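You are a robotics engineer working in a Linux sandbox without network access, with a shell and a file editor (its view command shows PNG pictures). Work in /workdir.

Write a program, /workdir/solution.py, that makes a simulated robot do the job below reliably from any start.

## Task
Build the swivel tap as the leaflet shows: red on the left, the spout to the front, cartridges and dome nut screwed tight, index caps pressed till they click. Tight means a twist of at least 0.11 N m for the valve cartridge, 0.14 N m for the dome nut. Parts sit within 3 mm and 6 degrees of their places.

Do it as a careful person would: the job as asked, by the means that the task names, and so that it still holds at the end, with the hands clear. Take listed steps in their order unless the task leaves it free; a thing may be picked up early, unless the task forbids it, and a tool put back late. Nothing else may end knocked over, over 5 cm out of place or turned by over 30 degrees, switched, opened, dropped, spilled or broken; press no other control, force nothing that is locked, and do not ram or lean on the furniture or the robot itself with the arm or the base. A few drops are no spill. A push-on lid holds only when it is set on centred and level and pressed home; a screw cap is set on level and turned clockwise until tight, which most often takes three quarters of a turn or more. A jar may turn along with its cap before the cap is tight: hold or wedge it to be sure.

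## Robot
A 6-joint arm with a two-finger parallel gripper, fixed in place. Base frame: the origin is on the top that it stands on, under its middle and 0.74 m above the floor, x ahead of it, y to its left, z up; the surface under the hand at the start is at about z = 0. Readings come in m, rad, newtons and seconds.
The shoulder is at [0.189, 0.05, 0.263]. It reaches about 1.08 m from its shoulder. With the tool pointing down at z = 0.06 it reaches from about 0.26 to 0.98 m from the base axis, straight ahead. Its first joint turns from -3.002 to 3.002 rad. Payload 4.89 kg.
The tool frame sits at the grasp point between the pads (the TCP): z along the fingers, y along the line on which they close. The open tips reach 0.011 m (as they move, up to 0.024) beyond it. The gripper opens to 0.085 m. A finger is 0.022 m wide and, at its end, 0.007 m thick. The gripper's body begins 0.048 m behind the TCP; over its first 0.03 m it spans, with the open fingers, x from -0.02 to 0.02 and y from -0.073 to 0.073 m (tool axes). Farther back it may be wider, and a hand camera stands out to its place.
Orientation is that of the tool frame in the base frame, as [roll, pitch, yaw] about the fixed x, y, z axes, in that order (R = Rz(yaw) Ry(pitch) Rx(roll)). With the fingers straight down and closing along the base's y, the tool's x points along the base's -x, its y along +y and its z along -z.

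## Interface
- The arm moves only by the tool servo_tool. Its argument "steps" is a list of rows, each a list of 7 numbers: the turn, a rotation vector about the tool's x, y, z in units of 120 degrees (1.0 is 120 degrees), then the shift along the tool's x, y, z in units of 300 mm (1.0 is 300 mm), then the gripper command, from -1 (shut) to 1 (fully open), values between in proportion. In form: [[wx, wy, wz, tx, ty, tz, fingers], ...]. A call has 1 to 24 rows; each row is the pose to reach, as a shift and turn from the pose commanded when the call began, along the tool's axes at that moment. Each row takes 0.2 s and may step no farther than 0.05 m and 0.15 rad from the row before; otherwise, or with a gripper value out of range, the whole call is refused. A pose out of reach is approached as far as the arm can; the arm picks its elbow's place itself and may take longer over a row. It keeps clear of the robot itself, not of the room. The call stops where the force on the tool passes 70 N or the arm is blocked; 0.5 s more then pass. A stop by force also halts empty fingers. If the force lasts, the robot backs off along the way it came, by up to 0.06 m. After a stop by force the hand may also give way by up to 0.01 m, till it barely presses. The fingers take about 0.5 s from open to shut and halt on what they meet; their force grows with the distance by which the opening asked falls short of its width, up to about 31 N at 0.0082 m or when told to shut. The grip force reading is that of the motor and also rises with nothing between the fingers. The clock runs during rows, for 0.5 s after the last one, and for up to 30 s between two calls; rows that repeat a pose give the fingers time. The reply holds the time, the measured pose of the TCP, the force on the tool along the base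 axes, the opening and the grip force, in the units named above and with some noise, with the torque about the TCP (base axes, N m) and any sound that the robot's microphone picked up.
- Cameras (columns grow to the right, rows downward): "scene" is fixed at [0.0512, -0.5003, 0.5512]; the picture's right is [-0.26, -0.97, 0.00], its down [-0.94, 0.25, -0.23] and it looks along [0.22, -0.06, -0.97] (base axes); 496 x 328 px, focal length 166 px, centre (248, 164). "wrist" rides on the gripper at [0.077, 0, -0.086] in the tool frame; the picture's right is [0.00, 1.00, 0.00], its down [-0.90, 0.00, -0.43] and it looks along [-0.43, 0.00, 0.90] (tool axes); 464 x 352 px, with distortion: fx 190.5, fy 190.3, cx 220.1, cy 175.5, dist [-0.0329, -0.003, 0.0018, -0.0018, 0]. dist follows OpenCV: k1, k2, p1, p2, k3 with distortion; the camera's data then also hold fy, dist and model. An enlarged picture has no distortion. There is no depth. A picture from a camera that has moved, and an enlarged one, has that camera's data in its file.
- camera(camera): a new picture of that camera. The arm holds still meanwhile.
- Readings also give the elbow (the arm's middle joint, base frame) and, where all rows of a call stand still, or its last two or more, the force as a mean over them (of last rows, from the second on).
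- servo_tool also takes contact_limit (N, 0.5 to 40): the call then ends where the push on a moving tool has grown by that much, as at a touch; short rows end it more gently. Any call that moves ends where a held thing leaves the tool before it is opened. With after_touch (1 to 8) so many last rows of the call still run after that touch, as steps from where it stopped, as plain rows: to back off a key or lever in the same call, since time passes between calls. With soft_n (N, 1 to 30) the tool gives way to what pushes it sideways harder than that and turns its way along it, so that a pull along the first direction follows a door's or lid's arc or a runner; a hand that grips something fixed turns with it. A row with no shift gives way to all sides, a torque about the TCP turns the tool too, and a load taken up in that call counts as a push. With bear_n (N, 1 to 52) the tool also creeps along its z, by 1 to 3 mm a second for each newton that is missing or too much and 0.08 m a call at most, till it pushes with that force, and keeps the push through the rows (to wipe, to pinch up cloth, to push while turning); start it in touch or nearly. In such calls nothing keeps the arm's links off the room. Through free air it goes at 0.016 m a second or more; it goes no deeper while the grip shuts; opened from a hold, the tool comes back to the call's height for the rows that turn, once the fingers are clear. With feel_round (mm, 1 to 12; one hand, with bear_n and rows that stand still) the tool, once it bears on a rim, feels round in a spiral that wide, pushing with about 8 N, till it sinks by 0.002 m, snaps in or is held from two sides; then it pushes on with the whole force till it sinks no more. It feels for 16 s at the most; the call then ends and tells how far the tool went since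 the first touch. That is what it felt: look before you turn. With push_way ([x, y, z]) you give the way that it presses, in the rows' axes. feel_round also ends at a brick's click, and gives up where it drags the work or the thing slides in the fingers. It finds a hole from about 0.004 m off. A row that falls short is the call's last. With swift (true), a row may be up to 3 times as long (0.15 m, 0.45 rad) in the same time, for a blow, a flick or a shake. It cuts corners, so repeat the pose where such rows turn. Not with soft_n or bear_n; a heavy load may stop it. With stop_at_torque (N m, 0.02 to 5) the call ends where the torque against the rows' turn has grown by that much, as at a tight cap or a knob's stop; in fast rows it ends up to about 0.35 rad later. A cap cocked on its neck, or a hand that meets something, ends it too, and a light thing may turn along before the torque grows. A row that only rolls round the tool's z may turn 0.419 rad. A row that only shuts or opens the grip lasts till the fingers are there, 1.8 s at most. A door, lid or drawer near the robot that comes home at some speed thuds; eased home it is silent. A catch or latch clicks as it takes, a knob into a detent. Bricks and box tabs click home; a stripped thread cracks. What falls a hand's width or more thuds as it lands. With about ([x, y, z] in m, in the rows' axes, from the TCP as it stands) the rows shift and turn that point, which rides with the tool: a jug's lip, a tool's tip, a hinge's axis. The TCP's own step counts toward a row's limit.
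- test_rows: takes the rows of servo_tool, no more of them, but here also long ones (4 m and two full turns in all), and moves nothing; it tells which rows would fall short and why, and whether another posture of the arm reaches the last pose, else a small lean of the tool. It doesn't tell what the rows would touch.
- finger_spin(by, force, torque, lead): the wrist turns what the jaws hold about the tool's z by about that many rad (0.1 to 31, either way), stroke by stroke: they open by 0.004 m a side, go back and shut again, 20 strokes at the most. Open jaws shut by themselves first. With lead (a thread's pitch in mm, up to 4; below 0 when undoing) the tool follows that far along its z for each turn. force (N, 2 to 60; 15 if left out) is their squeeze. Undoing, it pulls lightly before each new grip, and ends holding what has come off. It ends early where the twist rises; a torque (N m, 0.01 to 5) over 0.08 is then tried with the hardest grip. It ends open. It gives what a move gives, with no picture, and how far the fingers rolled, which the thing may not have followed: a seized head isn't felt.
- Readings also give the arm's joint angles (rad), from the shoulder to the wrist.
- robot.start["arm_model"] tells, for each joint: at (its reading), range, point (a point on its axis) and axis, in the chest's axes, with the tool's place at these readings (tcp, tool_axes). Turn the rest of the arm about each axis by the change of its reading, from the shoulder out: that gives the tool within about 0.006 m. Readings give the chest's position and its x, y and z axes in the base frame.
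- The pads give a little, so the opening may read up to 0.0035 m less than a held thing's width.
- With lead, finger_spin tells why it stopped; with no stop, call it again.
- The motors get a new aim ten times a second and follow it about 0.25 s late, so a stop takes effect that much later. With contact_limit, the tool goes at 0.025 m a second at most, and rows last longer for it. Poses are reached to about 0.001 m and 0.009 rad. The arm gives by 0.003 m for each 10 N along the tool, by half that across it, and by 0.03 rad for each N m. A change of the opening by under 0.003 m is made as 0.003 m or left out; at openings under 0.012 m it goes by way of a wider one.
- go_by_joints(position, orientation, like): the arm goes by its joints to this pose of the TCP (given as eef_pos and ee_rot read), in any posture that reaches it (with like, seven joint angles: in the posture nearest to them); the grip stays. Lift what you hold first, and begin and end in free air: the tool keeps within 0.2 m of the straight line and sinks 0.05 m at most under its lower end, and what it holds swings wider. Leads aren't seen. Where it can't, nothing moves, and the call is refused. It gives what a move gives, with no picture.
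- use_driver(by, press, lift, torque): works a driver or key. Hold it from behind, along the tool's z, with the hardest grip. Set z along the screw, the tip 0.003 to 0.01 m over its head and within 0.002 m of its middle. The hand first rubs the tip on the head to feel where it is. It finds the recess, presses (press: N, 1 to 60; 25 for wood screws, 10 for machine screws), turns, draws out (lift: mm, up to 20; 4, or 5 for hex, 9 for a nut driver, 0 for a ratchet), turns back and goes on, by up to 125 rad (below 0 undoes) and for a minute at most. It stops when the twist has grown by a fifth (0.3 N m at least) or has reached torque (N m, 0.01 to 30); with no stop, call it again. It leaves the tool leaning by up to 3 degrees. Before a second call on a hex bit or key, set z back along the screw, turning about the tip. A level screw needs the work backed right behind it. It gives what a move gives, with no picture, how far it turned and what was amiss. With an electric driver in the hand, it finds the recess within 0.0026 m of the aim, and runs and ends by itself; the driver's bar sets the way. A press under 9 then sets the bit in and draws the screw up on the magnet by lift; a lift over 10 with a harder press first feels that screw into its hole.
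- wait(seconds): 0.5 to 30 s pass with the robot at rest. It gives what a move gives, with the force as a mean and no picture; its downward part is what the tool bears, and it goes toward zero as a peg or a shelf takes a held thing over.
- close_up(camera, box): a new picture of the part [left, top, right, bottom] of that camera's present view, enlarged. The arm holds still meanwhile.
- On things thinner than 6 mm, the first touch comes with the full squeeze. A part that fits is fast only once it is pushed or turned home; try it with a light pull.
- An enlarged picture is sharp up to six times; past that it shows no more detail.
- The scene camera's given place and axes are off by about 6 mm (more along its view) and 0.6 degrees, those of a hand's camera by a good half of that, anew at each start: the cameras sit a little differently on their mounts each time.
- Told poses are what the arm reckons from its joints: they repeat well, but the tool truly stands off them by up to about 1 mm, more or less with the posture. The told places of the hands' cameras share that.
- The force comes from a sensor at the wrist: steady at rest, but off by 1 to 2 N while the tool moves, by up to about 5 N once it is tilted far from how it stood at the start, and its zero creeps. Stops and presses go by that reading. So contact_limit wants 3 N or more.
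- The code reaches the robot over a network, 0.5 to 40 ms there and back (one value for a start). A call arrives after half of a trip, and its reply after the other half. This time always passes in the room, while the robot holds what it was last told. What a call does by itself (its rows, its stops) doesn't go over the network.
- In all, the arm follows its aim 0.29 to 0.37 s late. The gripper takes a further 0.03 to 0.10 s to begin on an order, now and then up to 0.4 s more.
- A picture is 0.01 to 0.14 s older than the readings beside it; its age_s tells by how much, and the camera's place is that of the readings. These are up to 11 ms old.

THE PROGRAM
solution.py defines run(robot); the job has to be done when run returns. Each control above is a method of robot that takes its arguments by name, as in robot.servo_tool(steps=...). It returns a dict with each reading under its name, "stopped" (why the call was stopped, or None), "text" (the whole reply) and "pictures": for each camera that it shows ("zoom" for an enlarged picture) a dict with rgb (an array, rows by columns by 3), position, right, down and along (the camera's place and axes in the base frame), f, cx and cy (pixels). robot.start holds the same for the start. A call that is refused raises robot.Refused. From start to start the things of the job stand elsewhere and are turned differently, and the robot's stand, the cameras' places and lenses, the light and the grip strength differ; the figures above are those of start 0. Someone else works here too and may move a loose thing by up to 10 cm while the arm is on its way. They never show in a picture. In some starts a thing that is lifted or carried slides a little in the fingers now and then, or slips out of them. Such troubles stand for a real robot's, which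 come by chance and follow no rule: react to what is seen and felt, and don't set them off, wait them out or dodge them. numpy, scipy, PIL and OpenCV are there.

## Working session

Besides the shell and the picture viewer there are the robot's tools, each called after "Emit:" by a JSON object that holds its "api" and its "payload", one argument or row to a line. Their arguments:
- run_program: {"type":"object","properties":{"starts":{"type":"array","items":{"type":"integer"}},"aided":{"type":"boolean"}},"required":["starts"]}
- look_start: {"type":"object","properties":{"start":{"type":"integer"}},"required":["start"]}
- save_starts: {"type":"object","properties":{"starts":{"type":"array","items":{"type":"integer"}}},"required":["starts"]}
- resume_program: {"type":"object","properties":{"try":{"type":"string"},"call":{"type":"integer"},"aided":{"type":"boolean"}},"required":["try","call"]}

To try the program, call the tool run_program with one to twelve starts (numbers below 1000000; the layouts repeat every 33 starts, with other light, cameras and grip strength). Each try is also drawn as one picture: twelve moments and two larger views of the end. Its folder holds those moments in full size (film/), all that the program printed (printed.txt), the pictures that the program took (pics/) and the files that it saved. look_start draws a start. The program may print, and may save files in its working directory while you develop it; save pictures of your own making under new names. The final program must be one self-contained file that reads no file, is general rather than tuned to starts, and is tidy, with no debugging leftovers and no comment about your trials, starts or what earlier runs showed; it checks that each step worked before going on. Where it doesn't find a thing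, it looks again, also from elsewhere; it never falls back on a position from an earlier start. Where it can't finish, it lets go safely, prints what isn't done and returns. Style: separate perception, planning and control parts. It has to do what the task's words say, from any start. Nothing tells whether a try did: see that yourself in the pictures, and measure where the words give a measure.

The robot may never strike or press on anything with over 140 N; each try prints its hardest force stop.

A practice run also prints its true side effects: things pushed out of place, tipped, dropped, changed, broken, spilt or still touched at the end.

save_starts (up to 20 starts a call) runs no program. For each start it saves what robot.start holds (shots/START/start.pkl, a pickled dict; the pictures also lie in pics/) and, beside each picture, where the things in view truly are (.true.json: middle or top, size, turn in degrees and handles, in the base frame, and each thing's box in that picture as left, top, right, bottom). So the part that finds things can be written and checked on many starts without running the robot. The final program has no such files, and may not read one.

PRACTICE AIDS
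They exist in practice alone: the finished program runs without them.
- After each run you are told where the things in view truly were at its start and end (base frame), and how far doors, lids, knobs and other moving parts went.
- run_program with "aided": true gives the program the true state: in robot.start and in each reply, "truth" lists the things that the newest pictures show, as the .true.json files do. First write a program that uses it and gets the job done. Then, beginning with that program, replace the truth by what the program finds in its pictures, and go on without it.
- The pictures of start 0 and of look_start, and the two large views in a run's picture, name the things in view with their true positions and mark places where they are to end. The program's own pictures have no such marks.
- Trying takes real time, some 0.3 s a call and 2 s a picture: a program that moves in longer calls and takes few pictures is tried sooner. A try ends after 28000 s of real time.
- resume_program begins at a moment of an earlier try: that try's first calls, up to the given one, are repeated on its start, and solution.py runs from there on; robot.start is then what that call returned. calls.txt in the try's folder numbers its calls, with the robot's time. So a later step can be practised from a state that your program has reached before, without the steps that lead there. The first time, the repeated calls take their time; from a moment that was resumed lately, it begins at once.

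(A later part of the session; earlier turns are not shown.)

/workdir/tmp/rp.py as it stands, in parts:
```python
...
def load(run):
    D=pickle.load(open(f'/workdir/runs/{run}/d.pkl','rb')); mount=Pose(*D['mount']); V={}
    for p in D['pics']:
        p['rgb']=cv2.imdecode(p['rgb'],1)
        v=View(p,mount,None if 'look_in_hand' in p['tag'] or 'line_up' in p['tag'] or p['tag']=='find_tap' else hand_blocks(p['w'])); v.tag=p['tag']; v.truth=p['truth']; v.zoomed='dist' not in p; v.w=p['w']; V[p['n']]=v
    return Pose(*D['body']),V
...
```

```bash
cd /workdir; sed -n 68,182p dev/src/50_job.py; cat dev/src/40_control.py
```

```text
    def recover(self, seated):
        """Frees the hand and looks round; gives the part if it was left on its station."""
        doubted = [seated.kind] + ([] if self.load is None else [self.load.part.kind])
        self.let_go()
        if self.reached_station:
            self.go(self.planner.viewpoints(self.arm.aim, seated.top, 0.2))
            left = self.look_closely(seated, 6 * MM, np.array([0, 5, 10, 20, 30, 45]) * MM)
            if left.score > seated.kind.shows:
                return left
        self.reached_station = False
        self.survey(doubted)
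        return None

    # ---- getting about ---------------------------------------------------------------

    def go(self, options):
        """Travels to the first of the options that the arm can reach, and gives it."""
        points = hand_points(self.arm.asked_opening if self.load is None else self.load.grip.width)[::3]
        if self.load is not None:
            held = Part(self.load.part.kind, self.load.grip.hold.inverse())
            points = np.concatenate([points, held.surface()])
        refused = []
        for option in islice(options, 400):
            if any(gap(option.above.p, pose.p) < 0.05 and np.linalg.norm(turn_between(option.above.R, pose.R)) < 0.15
                   for pose in refused):
                continue
            onward = [] if option.target is None else [option.target]
            if option.sequel is not None:
                onward += [option.sequel.above, option.sequel.target]
            for route in self.planner.routes(self.arm.aim, option.above, points):
                if self.arm.can_reach(*route, *onward):
                    self.arm.travel(*route)
                    return option
            refused.append(option.above)
        raise Trouble('there is no way to get there')

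    def go_high(self, place):
        """Travels to somewhere high over a place, before anything is known of the table."""
        kinematics = self.arm.kinematics
        goals = [kinematics.with_spin(point(place, height), -UP, spin) for height in (0.38, 0.32)
                 for spin in (kinematics.spin(self.arm.aim), 0.0, 1.5, -1.5)]
        goals = [goal for goal in goals if kinematics.slack(goal) > 0]
        for goal in goals:
            if self.arm.can_reach(goal):
                self.arm.travel(goal)
                return
        if not any(self.arm.jump(goal) for goal in goals):
            raise Trouble('the arm finds no way over the table')

    def rise(self, height):
        """Takes the tool straight up to this height, or as near to it as the arm reaches."""
        goal = self.arm.kinematics.raised(self.arm.aim, height)
        if goal is not self.arm.aim:
            self.arm.travel(goal, pace=0.5)

    def withdraw(self):
        """Sets down what is held, and takes the hand away from the work."""
        try:
            self.let_go()
            if self.bench.body is not None:
                self.go(Option(0, self.planner.over_tap(height)) for height in (0.32, 0.26))
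        except Trouble as trouble:
            print(f'While withdrawing: {trouble}.')

    # ---- looking ---------------------------------------------------------------------

    def look_at(self, place, distance, radius):
        self.go(self.planner.viewpoints(self.arm.aim, place, distance))
        return self.camera.close(place, radius)

    def find_tap(self):
        """Finds the body from afar, then from straight above."""
        for lookout in (None, *self.LOOKOUTS):
            if lookout is not None:
                self.go_high(lookout)
            body, match = max((find_body(view) for view in (self.camera.scene(), self.camera.whole())),
                              key=lambda found: found[1])
            if match < 0.3:
                continue
            self.bench.body = body
            self.go_high(body.p)
            view = self.look_at(point(body.p, 0.05), 0.36, 0.15)
            self.bench.body, match = find_body(view)
            if match > 0.5 and dots_shown(view, self.bench.body) > 0.5:
                return
        self.bench.body = None
        raise Trouble('the body of the tap is not to be seen')

    def calibrate(self):
        """Measures the body's place and the camera's mount from views of the bare body."""
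        body, views = self.bench.body, []
        for spin, x, z in self.CALIBRATION_POSES:
            pose = self.arm.kinematics.with_spin(body.to_base([x, -0.02, z]), -UP, spin)
            if self.arm.can_reach(pose):
                self.arm.travel(pose)
                views.append(self.camera.close(body.to_base([0, -0.02, 0.06]), 0.085))
        for search in (12 * MM, 6 * MM, 3 * MM):
            sightings = [sighting for view in views for sighting in sight_marks(view, body, search)]
            if len(sightings) < 8:
                raise Trouble('the marks on the body do not show')
            self.camera.mount, body, error = solve_mount(sightings, body)
        if error > 0.8 * MM:
            raise Trouble('the views of the body do not agree')
        self.bench.body = body

    def survey(self, doubted=()):
        """Finds all loose parts anew, each time from slightly different places.

        If some are missing, it looks on from farther out. The doubted kinds may have fallen over.
        """
        bench, wanted = self.bench, [kind for kind, _ in self.to_do]
        offset = 0.04 * heading(2.4 * self.surveys) * (self.surveys > 0)
        self.surveys += 1
        close_views, whole_views = [], []
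# ======================================================================================
# Control
# ======================================================================================

class Trouble(Exception):
    """A step did not go as planned."""


class Arm:
    """Moves the tool by poses in the base frame, and keeps track of the pose last commanded."""

    ROW_SHIFT, ROW_TURN, MAX_ROWS = 0.045, 0.115, 24

    def __init__(self, robot):
        self.robot = robot
        self.kinematics = Kinematics(robot.start)
        self.clicks = 0
        self._read(robot.start)
        self.aim = self.pose
        self.asked_opening = min(self.opening, FULL_OPENING)

    def _read(self, reply):
        self.clicks += any(line.startswith('heard') and ('snap' in line or 'click' in line)
                           for line in reply.get('text', '').splitlines())
        self.pose = Pose(np.array(reply['eef_pos']), Rotation.from_euler('xyz', reply['ee_rot']).as_matrix())
        self.opening = reply['opening']
        return reply.get('stopped')

    def _rows(self, poses):
        """The poses as rows; a turn goes on past half a circle the way it began."""
        rows, before = [], np.zeros(3)
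        for pose in poses:
            rotation = turn_between(self.aim.R, pose.R)
            other_way = rotation * (1 - 2 * np.pi / max(np.linalg.norm(rotation), 1e-9))
            if rotation.any() and np.linalg.norm(other_way - before) < np.linalg.norm(rotation - before):
                rotation = other_way
            before = rotation
            rows.append([*rotation / np.radians(120), *self.aim.to_local(pose.p) / 0.3,
                         2 * self.asked_opening / FULL_OPENING - 1])
        return rows

    def _servo(self, poses, **options):
        """Goes through the poses, one row each; gives the reason of a stop, if there is one."""
        for first in range(0, len(poses), self.MAX_ROWS):
            batch = poses[first:first + self.MAX_ROWS]
            stopped = self._read(self.robot.servo_tool(steps=self._rows(batch), **options))
            if stopped:
                return stopped
            self.aim = batch[-1]
        return None

    def _paced(self, path, pace):
        """Rows along a path that start and end gently."""
        steps = [max(np.linalg.norm(b.p - a.p) / self.ROW_SHIFT,
                     np.linalg.norm(turn_between(a.R, b.R)) / self.ROW_TURN) for a, b in zip(path, path[1:])]
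        progress = np.concatenate([[0], np.cumsum(steps)]) / pace
        count = int(np.ceil(progress[-1] + 2 * min(1.0, progress[-1])))
        speeds = np.minimum(1.0, (np.minimum(np.arange(count), np.arange(count)[::-1]) + 1) / 3)
        rows = []
        for reached in np.cumsum(speeds) / max(speeds.sum(), 1e-9) * progress[-1]:
            position = np.interp(reached, progress, np.arange(len(path)))
            k = min(int(position), len(path) - 2)
            rows.append(between(path[k], path[k + 1], position - k))
        return rows

    def travel(self, *goals, pace=1.0):
        """Moves through free air, from goal to goal."""
        rows, start = [], self.aim
        for goal in goals:
            rows += self._paced(self.kinematics.path(start, goal), pace)
            start = goal
        stopped = self._servo(rows + [start])
        if stopped or np.linalg.norm(self.pose.p - start.p) > 0.01:
            self.aim = self.pose
            raise Trouble(f'a free move ended early: {stopped}')
        self.aim = between(self.aim, self.pose, 0.6)

    def can_reach(self, *goals):
        """Whether the robot itself finds the way through these goals free."""
        poses, start = [], self.aim
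        for goal in goals:
            poses += self.kinematics.path(start, goal, self.MAX_ROWS // len(goals) + 1)[1:]
            start = goal
        if min(map(self.kinematics.slack, poses)) < min(self.kinematics.slack(self.aim), 0) - 0.03:
            return False
        try:
            verdict = self.robot.test_rows(steps=self._rows(poses))
        except self.robot.Refused:
            return True
        return 'row' not in str(verdict.get('would fall short', ''))

    def settle_at(self, p, tolerance=0.35 * MM):
        """Nudges the tool until it reads this position; the joints move in small steps."""
        for _ in range(4):
            miss = p - self.pose.p
            if gap(p, self.pose.p) < tolerance and abs(miss[2]) < 1.0 * MM:
                return
            stopped = self._servo([self.aim.shifted(0.8 * miss)] * 2)
            if stopped:
                self.aim = self.pose
                raise Trouble(f'a small move ended early: {stopped}')

    def probe(self, shift, limit, step):
        """Moves straight on until the push has grown by `limit`; tells whether it has."""
        start, count = self.aim, int(np.ceil(np.linalg.norm(shift) / step))
        poses = [start.shifted(shift * (k + 1) / count) for k in range(count)]
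        stopped = self._servo(poses, contact_limit=limit)
        if stopped:
            way = unit(shift)
            self.aim = start.shifted(way * ((self.pose.p - start.p) @ way))
            if 'changed by as much as was asked' not in stopped:
                self.aim = self.pose
                raise Trouble(f'a guarded move ended early: {stopped}')
        return bool(stopped)

    def bear(self, force, **options):
        """Pushes along the tool with this force for a moment."""
        self._servo([self.aim] * 3, bear_n=force, **options)
        self.aim = self.pose

    def screw(self, pitch, twist):
        """Turns what is between the jaws clockwise for a while; tells whether it has got tight."""
        stopped = self._read(self.robot.finger_spin(by=14.0, force=20, torque=twist, lead=pitch))
        self.aim, self.asked_opening = self.pose, self.opening
        if self.opening < 0.01:
            raise Trouble('it got lost while it was turned')
        return 'rose to the torque' in (stopped or '')

    def jump(self, goal):
        """Goes by the joints, where no straight way is free; tells whether it found a way."""
        try:
            self._read(self.robot.go_by_joints(position=goal.p.tolist(), like=list(self.robot.start['joint angles']),
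                                               orientation=Rotation.from_matrix(goal.R).as_euler('xyz').tolist()))
        except self.robot.Refused:
            return False
        self.aim = self.pose
        return True

    def set_opening(self, opening):
        self.asked_opening = float(np.clip(opening, 0.0, FULL_OPENING))
        self._servo([self.aim])


def between(a, b, share):
    return Pose(a.p + share * (b.p - a.p), a.R @ turn(share * turn_between(a.R, b.R)))


class Camera:
    """Takes pictures, most of them with the wrist camera."""

    def __init__(self, robot, arm):
        self.robot, self.arm = robot, arm
        self.lens = robot.start['pictures']['wrist']
        self.mount = CAMERA_MOUNT

    def scene(self):
        return View(self.robot.camera(camera='scene')['pictures']['scene'])

    def whole(self):
        return View(self.robot.camera(camera='wrist')['pictures']['wrist'], self.mount, hand_blocks(self.arm.opening))

    def close(self, place, radius, in_hand=False):
        """A view of the ball with this radius round a place, as far as the camera can see it."""
        tool = self.arm.pose
        local = Pose(tool.to_base(self.mount.p), tool.R @ self.mount.R).to_local(place)
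        size = np.array(self.lens['rgb'].shape[1::-1])
        middle = local[:2] / local[2] * self.lens['f'] + (self.lens['cx'], self.lens['cy'])
        half = size * np.clip(self.lens['f'] * radius * np.linalg.norm(local) / local[2] ** 2 / size[1], 1 / 12, 0.5)
        middle = np.clip(middle, half, size - half)
        box = [int(round(value)) for value in (*(middle - half), *(middle + half))]
        picture = self.robot.close_up(camera='wrist', box=box)['pictures']['zoom']
        return View(picture, self.mount, None if in_hand else hand_blocks(self.arm.opening))
```

```bash
cd /workdir; cat dev/src/30_plan.py dev/src/32_choose.py
```

```text
# ======================================================================================
# Planning
# ======================================================================================

def tool_axes(yaw, tilt=0.0):
    """Fingers down with the camera's side towards yaw; a tilt swings the fingers to that side."""
    return turn(yaw * UP) @ np.diag([1.0, -1.0, -1.0]) @ turn([0.0, tilt, 0.0])


class Kinematics:
    """What the arm can reach with its elbow up, and paths that keep the wrist off its stop."""

    SPIN_LIMIT = 2.9
    ELBOW_BACK = 0.14    # how far the elbow may lean behind the shoulder, where a wall may stand

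    def __init__(self, start):
        model = start['arm_model']
        points = np.array(model['point']) + start['chest position']
        across = np.array(model['axis'][1])

        def length(a, b):
            return np.linalg.norm(np.cross(points[b] - points[a], across))

        self.shoulder = point(points[0], points[1][2])
        self.upper_arm, self.forearm = length(1, 3), length(3, 4)
        self.wrist_link = abs((points[6] - points[5]) @ model['axis'][5])
        self.side_offset = (points[5] - points[0]) @ across
        self.hand_length = np.linalg.norm(np.cross(np.array(model['tcp']) - model['point'][5], model['axis'][5]))

    def _wrist(self, p, along):
        """Where the forearm ends, from the shoulder, and the way from there to the hand."""
        wrist = p - self.hand_length * along - self.shoulder
        radius = max(np.hypot(wrist[0], wrist[1]), self.side_offset)
        swing = bearing(wrist) - np.arcsin(self.side_offset / radius)
        across = heading(swing + np.pi / 2)
        outward = unit(np.cross(along, across))
        end = wrist - self.wrist_link * outward
        return np.array([end @ heading(swing), end[2]]), outward

    def spin(self, pose):
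        """The angle of the last joint."""
        _, outward = self._wrist(pose.p, pose.R[:, 2])
        return np.arctan2(outward @ pose.R[:, 1], -outward @ pose.R[:, 0])

    def with_spin(self, p, along, spin):
        _, outward = self._wrist(p, along)
        x = turn(spin * along) @ -outward
        return Pose(p, np.stack([x, np.cross(along, x), along], 1))

    def slack(self, pose):
        """How far inside the arm's reach a pose lies; below zero when it is out of reach."""
        end, _ = self._wrist(pose.p, pose.R[:, 2])
        if abs(self.spin(pose)) > self.SPIN_LIMIT:
            return -1.0
        span = np.linalg.norm(end)
        cosine = (self.upper_arm ** 2 + span ** 2 - self.forearm ** 2) / (2 * self.upper_arm * span)
        elbow = self.upper_arm * np.cos(bearing(end) + np.arccos(np.clip(cosine, -1, 1)))
        return min(self.upper_arm + self.forearm - 0.008 - span, end[0] - 0.135, elbow + self.ELBOW_BACK)

    def raised(self, pose, height):
        """The pose straight above this one that comes nearest to a height within the arm's reach."""
        higher = (pose.at_height(z) for z in np.arange(height, pose.p[2], -0.01))
        return next((other for other in higher if self.slack(other) > 0.004), pose)

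    def path(self, start, goal, count=40):
        """Poses along the straight way, bent outward where that would pass close to the shoulder."""
        spins = self.spin(start), self.spin(goal)
        nearest = min(gap(start.p, self.shoulder), gap(goal.p, self.shoulder), 0.38)
        poses = []
        for s in np.linspace(0, 1, count):
            p = start.p + s * (goal.p - start.p)
            out = point(p - self.shoulder, 0)
            p = p + unit(out) * max(0.0, nearest - np.linalg.norm(out))
            along = unit((1 - s) * start.R[:, 2] + s * goal.R[:, 2])
            poses.append(self.with_spin(p, along, (1 - s) * spins[0] + s * spins[1]))
        return poses


def hand_blocks(opening):
    """The fingers and the palm as blocks of eight corners, in the tool frame."""
    pad, tip = opening / 2, tip_reach(opening)
    knuckle = 0.064 + 0.11 * opening

    def block(half_x, *outline):
        return np.array([(x, y, z) for x in (-half_x, half_x) for y, z in outline])

    finger = [
        block(0.011, (pad, tip), (pad + 0.007, tip), (pad, tip - 0.04), (pad + 0.007, tip - 0.04)),
        block(0.009, (pad + 0.007, tip - 0.006), (pad + 0.0135, tip - 0.006),
              (pad + 0.007, tip - 0.04), (pad + 0.0135, tip - 0.04)),
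        block(0.019, (pad, tip - 0.038), (pad + 0.016, tip - 0.038), (0.004, -0.075), (0.022, -0.075)),
        block(0.014, (pad + 0.014, tip - 0.039), (pad + 0.033, tip - 0.039), (0.035, -0.085), (knuckle, -0.085)),
    ]
    palm = block(0.02, (-0.018, -0.048), (0.018, -0.048), (-0.04, -0.085), (0.04, -0.085))
    return finger + [corners * (1, -1, 1) for corners in finger] + [palm]


@lru_cache
def hand_points(opening):
    """Points spread over the hand, its camera and the wrist, in the tool frame."""
    def box(xs, ys, zs):
        return np.array([(x, y, z) for x in xs for z in zs for y in ys])

    blocks = hand_blocks(opening) + [box((0.058, 0.102), (-0.017, 0.017), (-0.076, -0.118)),
                                     box((-0.058, -0.03), (-0.019, 0.019), (-0.082, -0.13))]
    points = []
    for corners in blocks:
        cube = corners.reshape(2, 2, 2, 3)
        for axis in range(3):
            span = np.linalg.norm(np.diff(cube, axis=axis), axis=-1).max()
            shares = np.linspace(0, 1, int(span / (0.012 if axis == 1 else 0.009)) + 2)
            cube = np.moveaxis(np.tensordot(np.stack([1 - shares, shares], 1), cube, (1, axis)), 0, axis)
        points.append(cube.reshape(-1, 3))
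    points += [circle(16) * 0.04 - z * UP for z in np.arange(0.088, 0.3, 0.03)]
    return np.concatenate(points)


class Obstacles:
    """Upright posts (place, radius, top) and blocks (frame, half sizes, top) on the ground."""

    def __init__(self, posts, blocks, ground):
        self.places, self.radii, self.tops = (np.array(column) for column in zip(*posts))
        self.blocks, self.ground = blocks, ground

    def clearance(self, points, headroom=1.5 * MM):
        """The least level distance from the points to what they don't pass over with this headroom."""
        least = 0.1 if self.ground is None else min(0.1, self.ground.clearance(points, headroom))
        low = points[points[:, 2] - headroom < self.tops.max()]
        if len(low) == 0:
            return least
        near = np.linalg.norm(self.places[:, :2] - low[:, :2].mean(0), axis=1) < 0.25
        beside = np.linalg.norm(low[:, None, :2] - self.places[near, :2], axis=-1) - self.radii[near]
        least = beside[low[:, 2:] - headroom < self.tops[near]].min(initial=least)
        for frame, half, top in self.blocks:
            over = np.abs(frame.to_local(low[low[:, 2] - headroom < top])[:, :2]) - half
            least = (np.linalg.norm(np.maximum(over, 0), axis=1) + np.minimum(over.max(1), 0)).min(initial=least)
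        return least


class Bench:
    """What is known of the work: the body, the stand, the loose parts and what is built."""

    def __init__(self, body):
        self.body, self.stand, self.ground = body, None, None
        self.loose, self.built = [], []

    def seated(self, kind, station):
        """A part as it is when it is home, with its x axis to the front."""
        return Part(kind, self.body.carry(Pose(point((STATION[station], 0), kind.seat), turn(-np.pi / 2 * UP))))

    def finished(self):
        return [self.seated(*step) for step in STEPS]

    def on_axis(self, place):
        """The fittings and built parts that stand at a place, as (radius, top)."""
        return [(radius, top) for foot, radius, top in self._posts(self.built) if gap(foot, place) < 6 * MM]

    def _posts(self, parts):
        return ([post for part in parts for post in part.posts()]
                + [(self.body.to_base([STATION[name], 0, 0]), *size) for name, size in FITTINGS.items()])

    def obstacles(self, parts=None, apart_from=None):
        """The body, the stand and the parts (all, unless some are given).

        With apart_from, a part, that part is left out, and so is all that stands on its axis.
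        """
        parts = self.loose + self.built if parts is None else parts
        posts = self._posts(part for part in parts if part is not apart_from)
        blocks = [(self.body, BOARD_HALF, BOARD_TOP), (self.body, DECK_HALF, DECK_TOP), (self.body, BAR_HALF, BAR_TOP)]
        if self.stand is not None:
            posts.append((self.stand.to_base([STAND_PLACES['peg'], 0, 0]), PEG_RADIUS, PEG_TOP))
            blocks.append((self.stand, STAND_HALF, STAND_TOP))
        if apart_from is not None:
            posts = [post for post in posts if gap(post[0], apart_from.frame.p) > 6 * MM]
        return Obstacles(posts, blocks, self.ground)


class Grip(NamedTuple):
    """A way to hold a part."""
    hold: Pose        # the tool's pose in the part's frame
    width: float
    opening: float    # of the fingers as they come and go
    use: str          # 'fit' it to the tap, 'stand' it on the table first, or only 'shift' it as it lies


USES = ('fit', 'stand', 'shift')


class Option(NamedTuple):
    """A pose to travel to, and what is planned from there."""
    cost: float
    above: Pose
    target: Pose = None
    grip: Grip = None
    sequel: 'Option' = None    # what has to be within reach afterwards


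def hold_at(width, tips, yaw, tilt, aside=0.0):
    """The tool's pose round an upright axis, with the lowest corner of the fingertips at `tips`.

    With `aside`, the axis runs that far from the middle of the pads.
    """
    R = tool_axes(yaw, tilt)
    crossing = aside - np.sign(tilt) * np.interp(abs(tilt), np.radians([0, 20, 45]), [0, 7.5 * MM, 10 * MM])
    height = tips + (11 * MM - abs(crossing)) * abs(np.sin(tilt))
    return Pose(height * UP - R @ (crossing, 0, tip_reach(width)), R)


class Planner:
    """Ranks viewpoints, grips, ways to fit or set down a part, and routes between them."""

    YAWS = np.radians(np.arange(0, 360, 15))
    SIDEWAYS = np.radians([90, -90])
    TILTS = np.radians([10, 20, 30, 45, 55, -10, -20, -30, -45, -55])
    LINE_OF_SIGHT = unit(np.array([-0.14, 0.0, 1.0]))    # the middle of what the fingers leave free
    WORK_AREA = (0.425, 0.275)                           # half sizes round the body, for what is set down
    OVER_LOOSE, OVER_TAP = 0.095, 0.152                  # heights that clear any loose part, and the tap

    def __init__(self, kinematics, bench):
        self.kinematics, self.bench = kinematics, bench

    def _strain(self, now, *poses):
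        """A cost for poses at the edge of the reach or far from the present one; None beyond it."""
        slack = min(self.kinematics.slack(pose) for pose in poses)
        if slack < 4 * MM:
            return None
        spin = self.kinematics.spin(poses[0])
        return (0.5 * ramp(slack, 0.04, 0.0) + 0.3 * ramp(abs(spin), 2.3, 2.9)
                + 0.03 * abs(spin - self.kinematics.spin(now)))

    @staticmethod
    def _ranked(options):
        return sorted(options, key=lambda option: option.cost)

    @staticmethod
    def _lifted(pose, points, height):
        """The pose straight above this one at which the lowest of these points has that height."""
        return pose.shifted((height - pose.to_base(points)[:, 2].min()) * UP)

    def viewpoints(self, now, place, distance):
        """Poses that show a place from about straight above."""
        options = []
        for tilt, yaw in product(np.radians([8, 0, 18, -10, 28, -20, 40, -32]), self.YAWS):
            R = tool_axes(yaw, tilt)
            pose = Pose(place - R @ (CAMERA_MOUNT.p + distance * self.LINE_OF_SIGHT), R)
            strain = self._strain(now, pose)
            if strain is not None:
                options.append(Option(strain + 2 * abs(tilt - np.radians(8)) + 0.4 * gap(pose.p, now.p), pose))
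        return self._in_open_air(self._ranked(options))

    def side_steps(self, pose, side):
        """Poses that show what this one shows from more to one side."""
        return self._in_open_air(Option(0, pose.shifted(side * step * pose.R[:, 1] + rise * UP))
                                 for step, rise in ((0.08, 0.0), (0.08, 0.05), (0.05, 0.0)))

    def _in_open_air(self, options):
        obstacles = self.bench.obstacles()
        return (option for option in options
                if obstacles.clearance(option.above.to_base(hand_points(FULL_OPENING)[::3]), 0.012) > 0.015)

    def _holds(self, part):
        """The ways to hold a part, as (hold, width, use, cost)."""
        kind = part.kind
        if part.lies:
            yield from self._holds_of_spout(part) if kind is SPOUT else self._holds_of_cartridge(part)
        if kind is SPOUT or not part.lies:
            for tilt, yaw in product((0.0, *self.TILTS), self.SIDEWAYS if kind is SPOUT else self.YAWS):
                hold = hold_at(kind.width, kind.tips, yaw, tilt)
                if tilt == 0 and (kind is not SPOUT or self._can_fit_spout(hold)):
                    yield hold, kind.width, 'fit', 0.0
                else:
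                    yield hold, kind.width, 'stand', 1.5 + 2 * abs(tilt) + 0.2 * (tilt < 0)
        if kind is not SPOUT and not part.lies and self._crowded(part):
            for aside, yaw in product((5.5 * MM, -5.5 * MM), np.radians(np.arange(0, 360, 5))):
                yield hold_at(kind.width, kind.tips, yaw, 0.0, aside), kind.width, 'stand', 1.2

    def _holds_of_spout(self, part):
        """Holds to lay a fallen spout elsewhere: by its tube, or by its hub if it is upside down."""
        if part.frame.R[2, 2] < -0.7:
            for tilt, yaw in product(np.radians([45, 55, -45, -55]), self.SIDEWAYS):
                hold = Pose(SPOUT.height * UP, UPSIDE_DOWN).carry(hold_at(SPOUT.width, SPOUT.tips, yaw, tilt))
                yield hold, SPOUT.width, 'shift', 6.0
        else:
            for k in (3, 4, 5):
                yield from self._shifting_holds(part, TUBE[k], TUBE[k + 1] - TUBE[k - 1], 2 * TUBE_RADIUS, 3 + k)

    def _holds_of_cartridge(self, part):
        """Holds to stand a fallen cartridge up, or to lay it elsewhere: by its hexagon, its stem or its ends."""
        for tilt, yaw in product(np.radians([45, 55]), self.SIDEWAYS):
            for tips, aside in ((15 * MM, 0.0), (9 * MM, 6 * MM)):
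                yield hold_at(HEXAGON_WIDTH, tips, yaw, tilt, aside), HEXAGON_WIDTH, 'stand', 3 + aside / 0.01
        for height, width, cost in ((20, HEXAGON_WIDTH, 6), (10, HEXAGON_WIDTH, 7), (31, HEXAGON_WIDTH, 7),
                                    (54, 8 * MM, 9)):
            yield from self._shifting_holds(part, height * MM * UP, UP, width, cost)
        yield from self._shifting_holds(part, part.kind.height / 2 * UP, np.eye(3)[0], part.kind.height, 10)

    def _shifting_holds(self, part, place, way, width, cost):
        """Holds from above on a place of a part, with the pads along a way; both are in the part's frame."""
        place = part.frame.to_base(place)
        site = part.frame.inverse().carry(level_frame(place, bearing(part.frame.R @ way)))
        for depth, tilt, yaw in product((7 * MM, 4 * MM), (0.0, *self.TILTS), (0.0, np.pi)):
            hold = site.carry(hold_at(width, max(place[2] - depth, 1.5 * MM), yaw, tilt))
            yield hold, width, 'shift', cost + 2 * abs(tilt) + 0.5 * (depth < 5 * MM)

    @staticmethod
    def _resting(kind, hold, use):
        """The frame, over the origin, in which a part is set down from a hold."""
        if use == 'shift':
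            axes = min(on_its_side(kind), key=lambda R: (R @ hold.R)[2, 2])
        else:
            axes = turn([0, NOSE_DIP * (kind is SPOUT), 0])
        return Pose(-Part(kind, Pose(np.zeros(3), axes)).surface()[:, 2].min() * UP, axes)

    def _crowded(self, part):
        """Whether a part stands so close to something that only the edge of the pads may get at it."""
        return self.bench.obstacles(apart_from=part).clearance(part.frame.p[None]) < part.kind.radius + 0.015

    def _can_fit_spout(self, hold):
        return self.kinematics.slack(self.bench.seated(SPOUT, 'middle').frame.carry(hold)) > 0.01

    def _free_grips(self, now, part, obstacles, uses):
        """The grips for these uses that are in reach and leave the hand clear."""
        for hold, width, use, cost in self._holds(part):
            pose = part.frame.carry(hold)
            if use not in uses or pose.R[2, 2] > -0.55 or abs(pose.R[2, 1]) > 0.45:
                continue
            above = self._lifted(pose, hand_points(width), self.OVER_LOOSE)
            above = above.at_height(max(above.p[2], pose.p[2] + part.kind.height - part.kind.tips + 0.015))
            strain = self._strain(now, pose, above)
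            poses = [pose] if use == 'fit' else [pose, self._resting(part.kind, hold, use).carry(hold)]
            if strain is None or min(each.to_base(hand_points(width))[:, 2].min() for each in poses) < 0.5 * MM:
                continue
            for spare, extra_cost in ((14 * MM, 0.0), (7 * MM, 0.5)):
                clearance = obstacles.clearance(pose.to_base(hand_points(width + spare)))
                if clearance > 2 * MM:
                    sight = np.linspace(part.top, above.to_base(CAMERA_MOUNT.p), 20)
                    cost += 0.8 * ramp(clearance, 15 * MM, 0.0) + 0.4 * (obstacles.clearance(sight) < part.kind.radius)
                    yield Option(cost + strain + extra_cost, above, pose, Grip(hold, width, width + spare, use))
                    break

    def grips(self, now, part):
        return self._ranked(self._free_grips(now, part, self.bench.obstacles(apart_from=part), USES))

    def _ease(self, now, part, others):
        """How well a part can be gripped among these others: 3 for fitting it and with room to spare,
        2 with room to spare, 1 barely, 0 not at all."""
        ease = 0
        for option in self._free_grips(now, part, self.bench.obstacles(others), USES):
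            roomy = option.grip.opening > option.grip.width + 0.01
            ease = max(ease, 1 + roomy + (roomy and option.grip.use == 'fit'))
            if ease == 3:
                break
        return ease

    def hemmed_in(self, now, coming):
        """The loose parts that get harder to grip once another part is on the tap."""
        def suffers(part):
            after = self._ease(now, part, self.bench.built + [coming])
            return after < 3 and after < self._ease(now, part, self.bench.built)

        return [part for part in self.bench.loose
                if part.kind is not coming.kind and gap(part.frame.p, coming.frame.p) < 0.25 and suffers(part)]

    def crowding(self, now, part):
        """A neighbour that has to be moved away before a part can be gripped, if there is one."""
        others = sorted((other for other in self.bench.loose if other is not part),
                        key=lambda other: min(gap(place, part.frame.p) for place, _, _ in other.posts()))
        for count in range(4):
            if self._ease(now, part, others[count:] + self.bench.built):
                return next((other for other in others[:count] if self.grips(now, other)), None)
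        return None

    def fittings(self, now, seated, grip):
        """The ways to bring a held part over its station."""
        obstacles = self.bench.obstacles(apart_from=seated)
        options = []
        for yaw in (0.0,) if seated.kind is SPOUT else self.YAWS:
            frame = Pose(seated.frame.p, turn(yaw * UP) @ seated.frame.R)
            pose, above = frame.carry(grip.hold), frame.at_height(self.OVER_TAP).carry(grip.hold)
            strain = self._strain(now, pose, above)
            clearance = obstacles.clearance(pose.to_base(hand_points(grip.width + 10 * MM)))
            if strain is not None and clearance > 0:
                options.append(Option(strain + 0.2 * abs(self.kinematics.spin(pose))
                                      + ramp(clearance, 15 * MM, 0.0), above, pose))
        return self._ranked(options)

    def straddles(self, now, spout):
        """The ways to bring the fingers down to both sides of the spout's tube."""
        options = []
        for yaw in (0.0, np.pi):
            hold = hold_at(2 * TUBE_RADIUS, TUBE[6, 2] - TUBE_RADIUS, yaw, 0.0).shifted(point(TUBE[6], 0))
            pose = spout.frame.carry(hold)
            above = pose.shifted(0.055 * UP)
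            strain = self._strain(now, pose, above)
            if strain is not None:
                options.append(Option(strain, above, pose, Grip(hold, 2 * TUBE_RADIUS + 2 * MM, 0.04, 'shift')))
        return self._ranked(options)

    def set_downs(self, now, part, grip):
        """The ways to set a held part down where it can be gripped better, the nearest first."""
        kind, bench = part.kind, self.bench
        resting, next_use = self._resting(kind, grip.hold, grip.use), 'stand' if grip.use == 'shift' else 'fit'
        obstacles = bench.obstacles([other for other in bench.loose if other is not part] + bench.finished())
        spots = Grid(bench.body, self.WORK_AREA, 0.025).floor.reshape(-1, 3)
        spots = [spot for spot in spots[bench.ground.room(spots) > 0.1]
                 if gap(spot, part.frame.p) > 0.04
                 and self.kinematics.slack(self.kinematics.with_spin(point(spot, 0.1), -UP, 0.0)) > 0.09
                 and obstacles.clearance(spot + circle(12) * kind.radius) > 0.045]
        for spot in sorted(spots, key=lambda spot: gap(spot, now.p)):
            options = []
            for yaw in self.YAWS[::2]:
                placed = Part(kind, level_frame(spot, yaw).carry(resting))
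                pose = placed.frame.carry(grip.hold)
                outline = np.concatenate([placed.surface(), pose.to_base(hand_points(grip.opening))])
                above = pose.shifted(self.OVER_LOOSE * UP)
                strain = self._strain(now, pose, above)
                if (strain is None or outline[:, 2].min() < -3 * MM or obstacles.clearance(outline) < 0.015
                        or bench.ground.room(placed.surface()).min() < 0.03
                        or (np.abs(bench.body.to_local(placed.surface())[:, :2]) > self.WORK_AREA).any()):
                    continue
                sequel = next(self._free_grips(now, placed, obstacles, (next_use,)), None)
                if sequel is not None:
                    options.append(Option(strain, above, pose, sequel=sequel))
            yield from self._ranked(options)[:2]

    def routes(self, start, goal, points):
        """Lists of poses that take these points of the tool to a goal, over all that is in the way."""
        obstacles = self.bench.obstacles()
        floor = min(self.OVER_LOOSE, *(pose.to_base(points)[:, 2].min() for pose in (start, goal))) - 5 * MM

        def clear(a, b):
            for pose in self.kinematics.path(a, b, 16):
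                swept = pose.to_base(points)
                if swept[:, 2].min() < floor or obstacles.clearance(swept, 0.012) < 0.012:
                    return False
            return True

        for by_the_tap in (False, True):
            for height in (0.0, 0.17, 0.2, 0.23, 0.27, 0.32, 0.37):
                legs = [self.kinematics.raised(pose, height) for pose in (start, goal)]
                if by_the_tap:
                    spin = np.mean([self.kinematics.spin(pose) for pose in legs])
                    legs.insert(1, self.over_tap(max(height, 0.25), spin))
                if all(clear(a, b) for a, b in zip(legs, legs[1:])):
                    yield legs + [goal]
                    break

    def over_tap(self, height, spin=0.0):
        return self.kinematics.with_spin(point(self.bench.body.p, height), -UP, spin)
```

```bash
cd /workdir; cat dev/trace.py; cat tmp/rp.py; python3 - <<'E'
import pickle,numpy as np
D=pickle.load(open('/workdir/runs/027_start15/d.pkl','rb'))
print(D.keys())
last=None
for p in D['pics']:
    for u in p['truth'] or []:
        if u['name'] in ('leaflet',):
            if last is None or np.linalg.norm(np.array(u['centre'])-last)>0.001: print(p['n'],u['name'],u['centre'],u['yaw'],u.get('size'))
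            last=np.array(u['centre']); ln=p['n']
last=None
for p in D['pics']:
    for u in p['truth'] or []:
        if u['name'] in ('peg stand',):
            if last is None or np.linalg.norm(np.array(u['centre'])-last)>0.001: print(p['n'],u['name'],u['centre'],u['yaw'],u.get('size'))
            last=np.array(u['centre']); ln=p['n']
print([p['n'] for p in D['pics'] if any(u['name']=='leaflet' for u in p['truth'] or [])])
E
```

```text
import pickle as _pk, time as _tm, traceback as _tb
_LOG=open('log.txt','w')
def _log(*a): print(*a,file=_LOG,flush=True)
def _f(x,k=1e3): return np.round(np.asarray(x,float)*k,1).tolist()
class Rec:
    def __init__(s,r): s._r=r; s.pics=[]; s.start=r.start; s.Refused=r.Refused; s.truth=r.start.get('truth',[]); s.n=0; s.w=r.start['opening']; s.t=0; s.tag=[]
    def __getattr__(s,n):
        f=getattr(s._r,n)
        def g(**k):
            rep=f(**k); s.n+=1
            if 'truth' in rep and rep.get('pictures'): s.truth=rep['truth']
            if n=='test_rows':
                if 'row' in str(rep.get('would fall short','')): _log('      #%d refused'%s.n,str(rep['would fall short'])[:110])
            elif 'eef_pos' in rep:
                s.w=rep['opening']; s.t=rep['t']
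                heard=[l for l in rep['text'].splitlines() if l.startswith(('heard','fingers rolled','the tool went'))]
                o={a:b for a,b in k.items() if a!='steps'}
                _log('      #%d %.0fs'%(s.n,rep['t']),n[:6],len(k.get('steps',[])),o or '',_f(rep['eef_pos']),'F',rep['force'],'w',_f(rep['opening']),rep['grip_force'],*heard,(rep['stopped'] or '')[:130].replace('the force on the tool changed by as much as was asked; the commanded pose now lies on the row\'s line, as far along as the tool got','touch')[:130])
            if n in('camera','close_up'):
                for c,p in rep.get('pictures',{}).items(): s.pics.append({**p,'rgb':cv2.imencode('.png',p['rgb'])[1],'tag':'/'.join(s.tag),'w':s.w,'n':s.n,'truth':rep.get('truth')})
            return rep
        return g
def _d(a):
    if isinstance(a,Part): return f'<{a.kind.name} {_f(a.frame.p)} lean {np.degrees(lean(a.frame)):.1f} yaw {np.degrees(bearing(a.frame.R[:,0])):.1f} s {a.score:.2f}>'
    if isinstance(a,Kind): return a.name
    if isinstance(a,Grip): return f'<grip {a.use} {_f(a.opening)} tilt {np.degrees(np.arccos(np.clip(-a.hold.R[2,2],-1,1))):.0f}>'
    if isinstance(a,Option): return f'<opt {a.cost:.2f} {_f(a.above.p)} {_d(a.grip)}>'
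    if isinstance(a,str): return a
    return ''
def _wrap(name):
    f=getattr(Job,name)
    def g(self,*a,**k):
        r=self.arm.robot; r.tag.append(name); t=_tm.process_time()
        if name not in('go','look_closely','look_in_hand'): _log('  '*len(r.tag)+name,*map(_d,a))
        try: out=f(self,*a,**k)
        except Trouble as e: _log('  '*len(r.tag)+'!! '+name,e); raise
        finally: r.tag.pop()
        if name in('go','look_closely'): _log('  '*len(r.tag)+'  '+name,'#%d'%r.n,*map(_d,a),'->',_d(out),'%.1fs'%(_tm.process_time()-t))
        if name=='look_closely' and r.truth:
            c=a[0].frame.to_base([0.0615,0,0.0305] if a[0].kind is SPOUT else [0,0,a[0].kind.height/2]); u=min(r.truth,key=lambda u:np.linalg.norm(u['centre']-c)); _log('          truth',u['name'],u['centre'],u['yaw'],u['tilt'])
        if name=='survey':
            for p in self.bench.loose: _log('       ',_d(p))
        if name=='calibrate': _log('     mount',_f(self.camera.mount.p-CAMERA_MOUNT.p),'body',_f(self.bench.body.p),np.degrees(bearing(self.bench.body.R[:,0])))
        return out
    setattr(Job,name,g)
for _n in 'seek_fallen look_from_sides go_high take_again aim_spout swing_spout grasp look_in_hand build go withdraw find_tap calibrate survey look_closely make_room fetch pick set_down let_go recover line_up set_on fasten press_home check_seat'.split():
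    if hasattr(Job,_n): _wrap(_n)
_locate=locate_held
def locate_held(view,part):
    o=_locate(view,part); d=(o.frame.p-part.frame.p)@view.tool.R
    _log('          held #%d'%_R[0].n,_d(part),'->',_d(o),'moved',_f(d),'SLID' if np.linalg.norm(d)>2*MM or o.score<0.85 else '')
    return o
_aim=find_tube
def find_tube(views,hub,*a):
    o=_aim(views,hub,*a)
    if a: _log('          spout',_d(o),[(u['yaw'],u['tilt']) for u in _R[0].truth if 'spout' in u['name']])
    return o
_ly=locate_fallen
def locate_fallen(views,g,*a):
    o=_ly(views,g,*a); _log('          fallen',len(views),'guess',_d(g),'->',_d(o),'centre',o and _f(o.frame.to_base([0.0615,0,0.0305] if o.kind is SPOUT else [0,0,o.kind.height/2])),[(u['centre'],u['yaw'],u['tilt']) for u in _R[0].truth if ('swivel' if g.kind is SPOUT else 'valve c') in u['name']]); return o
_R=[]
def run(robot):
    robot=Rec(robot); _R[:]=[robot]; job=Job(robot)
    try: job.run()
    except Exception: _log(_tb.format_exc()); print(_tb.format_exc()[-600:])
    finally:
        b=job.bench.body
        _pk.dump(dict(pics=robot.pics,body=None if b is None else tuple(b),mount=tuple(job.camera.mount)),open('d.pkl','wb'))
        print('calls',robot.n,'t',robot.t,'cpu',round(_tm.process_time()))
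import sys,time,pickle,glob; sys.path[:0]=['/workdir/dev','/workdir/tmp']
from sol import *; from mont import mont
def u8(rgb): return np.clip(np.nan_to_num(rgb),0,255).astype(np.uint8)[:,:,::-1].copy()
def load(run):
    D=pickle.load(open(f'/workdir/runs/{run}/d.pkl','rb')); mount=Pose(*D['mount']); V={}
    for p in D['pics']:
        p['rgb']=cv2.imdecode(p['rgb'],1)
        v=View(p,mount,None if 'look_in_hand' in p['tag'] or 'line_up' in p['tag'] or p['tag']=='find_tap' else hand_blocks(p['w'])); v.tag=p['tag']; v.truth=p['truth']; v.zoomed='dist' not in p; v.w=p['w']; V[p['n']]=v
    return Pose(*D['body']),V
def draw(v,parts=(),label=''):
    im=u8(v.rgb)
    for q in parts:
        for r,h in q.kind.rims:
            for x,y in v.project(q.frame.to_base(circle(24)*r+h*UP)): cv2.circle(im,(int(x),int(y)),1,(0,255,0),-1)
    cv2.putText(im,label,(3,16),0,0.55,(0,255,255),1); return im
if __name__=='__main__':   # cols scale run:n,n,n ...
    ims=[]
    for a in sys.argv[3:]:
        run,ns=a.split(':'); b,V=load(run)
        ims+=[draw(V[int(n)],(),f'{run} #{n}') for n in ns.split(',')]
    mont(ims,'/workdir/tmp/a.png',int(sys.argv[1]),float(sys.argv[2]))
dict_keys(['pics', 'body', 'mount'])
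10 leaflet [0.074, -0.708, 0.133] 137.0 [0.42, 0.193, 0.265]
441 leaflet [0.05, -0.734, 0.133] 135.0 [0.42, 0.193, 0.265]
10 peg stand [0.06, -0.415, 0.027] 134.0 [0.22, 0.1, 0.053]
167 peg stand [0.056, -0.417, 0.027] 131.0 [0.22, 0.1, 0.053]
[10, 13, 16, 19, 22, 25, 36, 37, 40, 41, 44, 45, 53, 79, 82, 88, 91, 94, 98, 102, 106, 119, 124, 126, 133, 137, 167, 170, 176, 179, 182, 185, 188, 191, 213, 216, 258, 269, 273, 286, 292, 332, 355, 358, 364, 367, 370, 373, 376, 379, 407, 410, 413, 441, 451, 453, 462]
```

```bash
cd /workdir; grep -n '' runs/027_start15/log.txt | awk '/#40[5-9] /,/#442 /' | cut -c1-220 | head -90; cd tmp; python3 rp.py 3 1.0 027_start15:407,410,413,441,451,453
```

```text
499:      #406 748s servo_ 8  [239.5, -588.5, 177.6] F [1.4, -0.6, -0.3] w 32.8 0.2 
500:            go #406  -> <opt 0.02 [238.9, -588.5, 177.4] > 0.0s
501:      #409 750s servo_ 7  [260.2, -510.9, 177.2] F [0.8, -1.0, -0.1] w 32.8 0.0 
502:            go #409  -> <opt 0.00 [260.1, -511.2, 177.2] > 0.0s
503:      #412 752s servo_ 9  [218.4, -665.4, 177.8] F [1.0, 0.3, 0.3] w 32.8 0.0 
504:            go #412  -> <opt 0.00 [218.4, -665.7, 177.8] > 0.0s
505:          fallen 3 guess <spout [218.3, -597.2, 18.7] lean 90.0 yaw -30.0 s 1.00> -> <spout [217.2, -604.9, 17.0] lean 90.2 yaw -27.3 s 0.64> centre [285.9, -606.0, 16.2] [([0.288, -0.603, 0.014], 158.0, 90)]
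506:      #415 762s servo_ 24  [230.6, -607.5, 145.9] F [-0.2, 0.3, 0.5] w 32.8 0.1 
507:      #416 766s servo_ 21  [240.7, -559.9, 120.7] F [-0.3, 1.7, 1.0] w 32.8 0.1 
508:          go #416  -> <opt 3.86 [240.8, -559.4, 120.4] <grip stand 50.0 tilt 55>> 0.0s
509:      #417 767s servo_ 1  [240.7, -559.9, 120.7] F [-0.3, 1.5, 1.1] w 49.7 0.1 
510:      #418 768s servo_ 2  [240.7, -559.9, 120.7] F [-0.3, 1.4, 1.0] w 49.7 0.0 
511:      #419 769s servo_ 2  [241.0, -558.5, 120.7] F [-0.3, 1.3, 1.2] w 49.7 0.0 
512:      #420 770s servo_ 2  [240.6, -559.7, 120.4] F [-0.3, 1.6, 1.1] w 49.7 0.1 
513:      #421 771s servo_ 2  [240.6, -559.6, 120.5] F [-0.2, 1.1, 1.2] w 49.7 0.0 
514:      #422 775s servo_ 11 {'contact_limit': 6} [240.4, -558.9, 39.9] F [-0.1, 2.1, 1.8] w 49.7 0.1 
515:      #423 776s servo_ 2  [241.5, -559.7, 39.6] F [-0.6, 1.8, 1.6] w 49.7 0.1 
516:      #424 777s servo_ 2  [240.4, -559.8, 39.6] F [-0.6, 2.1, 1.3] w 49.7 0.0 
517:      #425 778s servo_ 2  [241.5, -559.0, 40.4] F [-0.4, 1.8, 0.9] w 49.7 0.1 
518:      #426 779s servo_ 2  [240.4, -559.8, 39.6] F [-0.5, 1.5, 1.0] w 49.7 0.1 
519:      #427 781s servo_ 4 {'contact_limit': 6} [240.3, -559.7, 29.8] F [0.2, 1.8, 1.7] w 49.7 0.1 
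520:      #428 782s servo_ 1  [240.8, -559.2, 30.3] F [-0.1, 1.3, 1.0] w 36.0 35.9 
521:      #429 785s servo_ 5 {'contact_limit': 15} [241.3, -559.5, 69.9] F [-0.1, 1.6, -1.3] w 35.3 36.3 
522:      #430 786s servo_ 6  [240.6, -559.7, 119.7] F [-0.3, 1.8, -0.9] w 35.3 35.5 
523:      set_down
524:      #432 792s servo_ 24  [264.2, -627.6, 148.6] F [1.9, -1.7, -2.6] w 35.3 35.3 
525:      #433 793s servo_ 1  [264.3, -627.5, 148.3] F [2.0, -1.6, -2.6] w 35.3 35.4 
526:        go #433  -> <opt 0.06 [263.7, -627.9, 148.3] > 0.2s
527:      #434 796s servo_ 10 {'contact_limit': 5} [264.6, -627.0, 73.7] F [2.1, -1.1, -2.3] w 35.3 36.2 
528:      #435 800s servo_ 24 {'contact_limit': 4} [265.1, -628.0, 52.1] F [3.1, -0.8, -1.0] w 35.3 35.6 stopped in row 14: the force on the tool changed by as much as was asked; the commanded pose now lies on the row's 
529:      #436 801s servo_ 1  [264.1, -627.9, 53.6] F [2.9, -1.0, 1.3] w 50.4 0.1 
530:      #437 803s servo_ 8  [263.8, -627.8, 148.3] F [1.8, -1.7, -1.4] w 50.4 0.0 
531:      pick <spout [271.3, -614.8, 2.7] lean 8.5 yaw -60.0 s 1.00>
532:        grasp <spout [271.3, -614.8, 2.7] lean 8.5 yaw -60.0 s 1.00>
533:      #439 806s servo_ 14  [275.8, -621.2, 121.4] F [1.0, -0.2, 0.3] w 50.4 0.0 
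534:          go #439  -> <opt 0.01 [275.1, -621.5, 121.5] <grip fit 50.0 tilt 0>> 0.0s
535:      #440 807s servo_ 1  [275.8, -621.2, 121.4] F [1.2, 0.1, 0.5] w 50.4 0.1 
536:          look_closely #441 <spout [271.3, -614.8, 2.7] lean 8.5 yaw -60.0 s 1.00>   -> <spout [273.3, -616.8, 3.4] lean 8.0 yaw -60.0 s 0.88> 0.2s
537:          truth swivel spout [0.316, -0.664, 0.025] 40.0 8
538:      #442 809s servo_ 3  [278.9, -621.5, 121.8] F [1.4, 0.2, 0.0] w 50.4 0.1 
```

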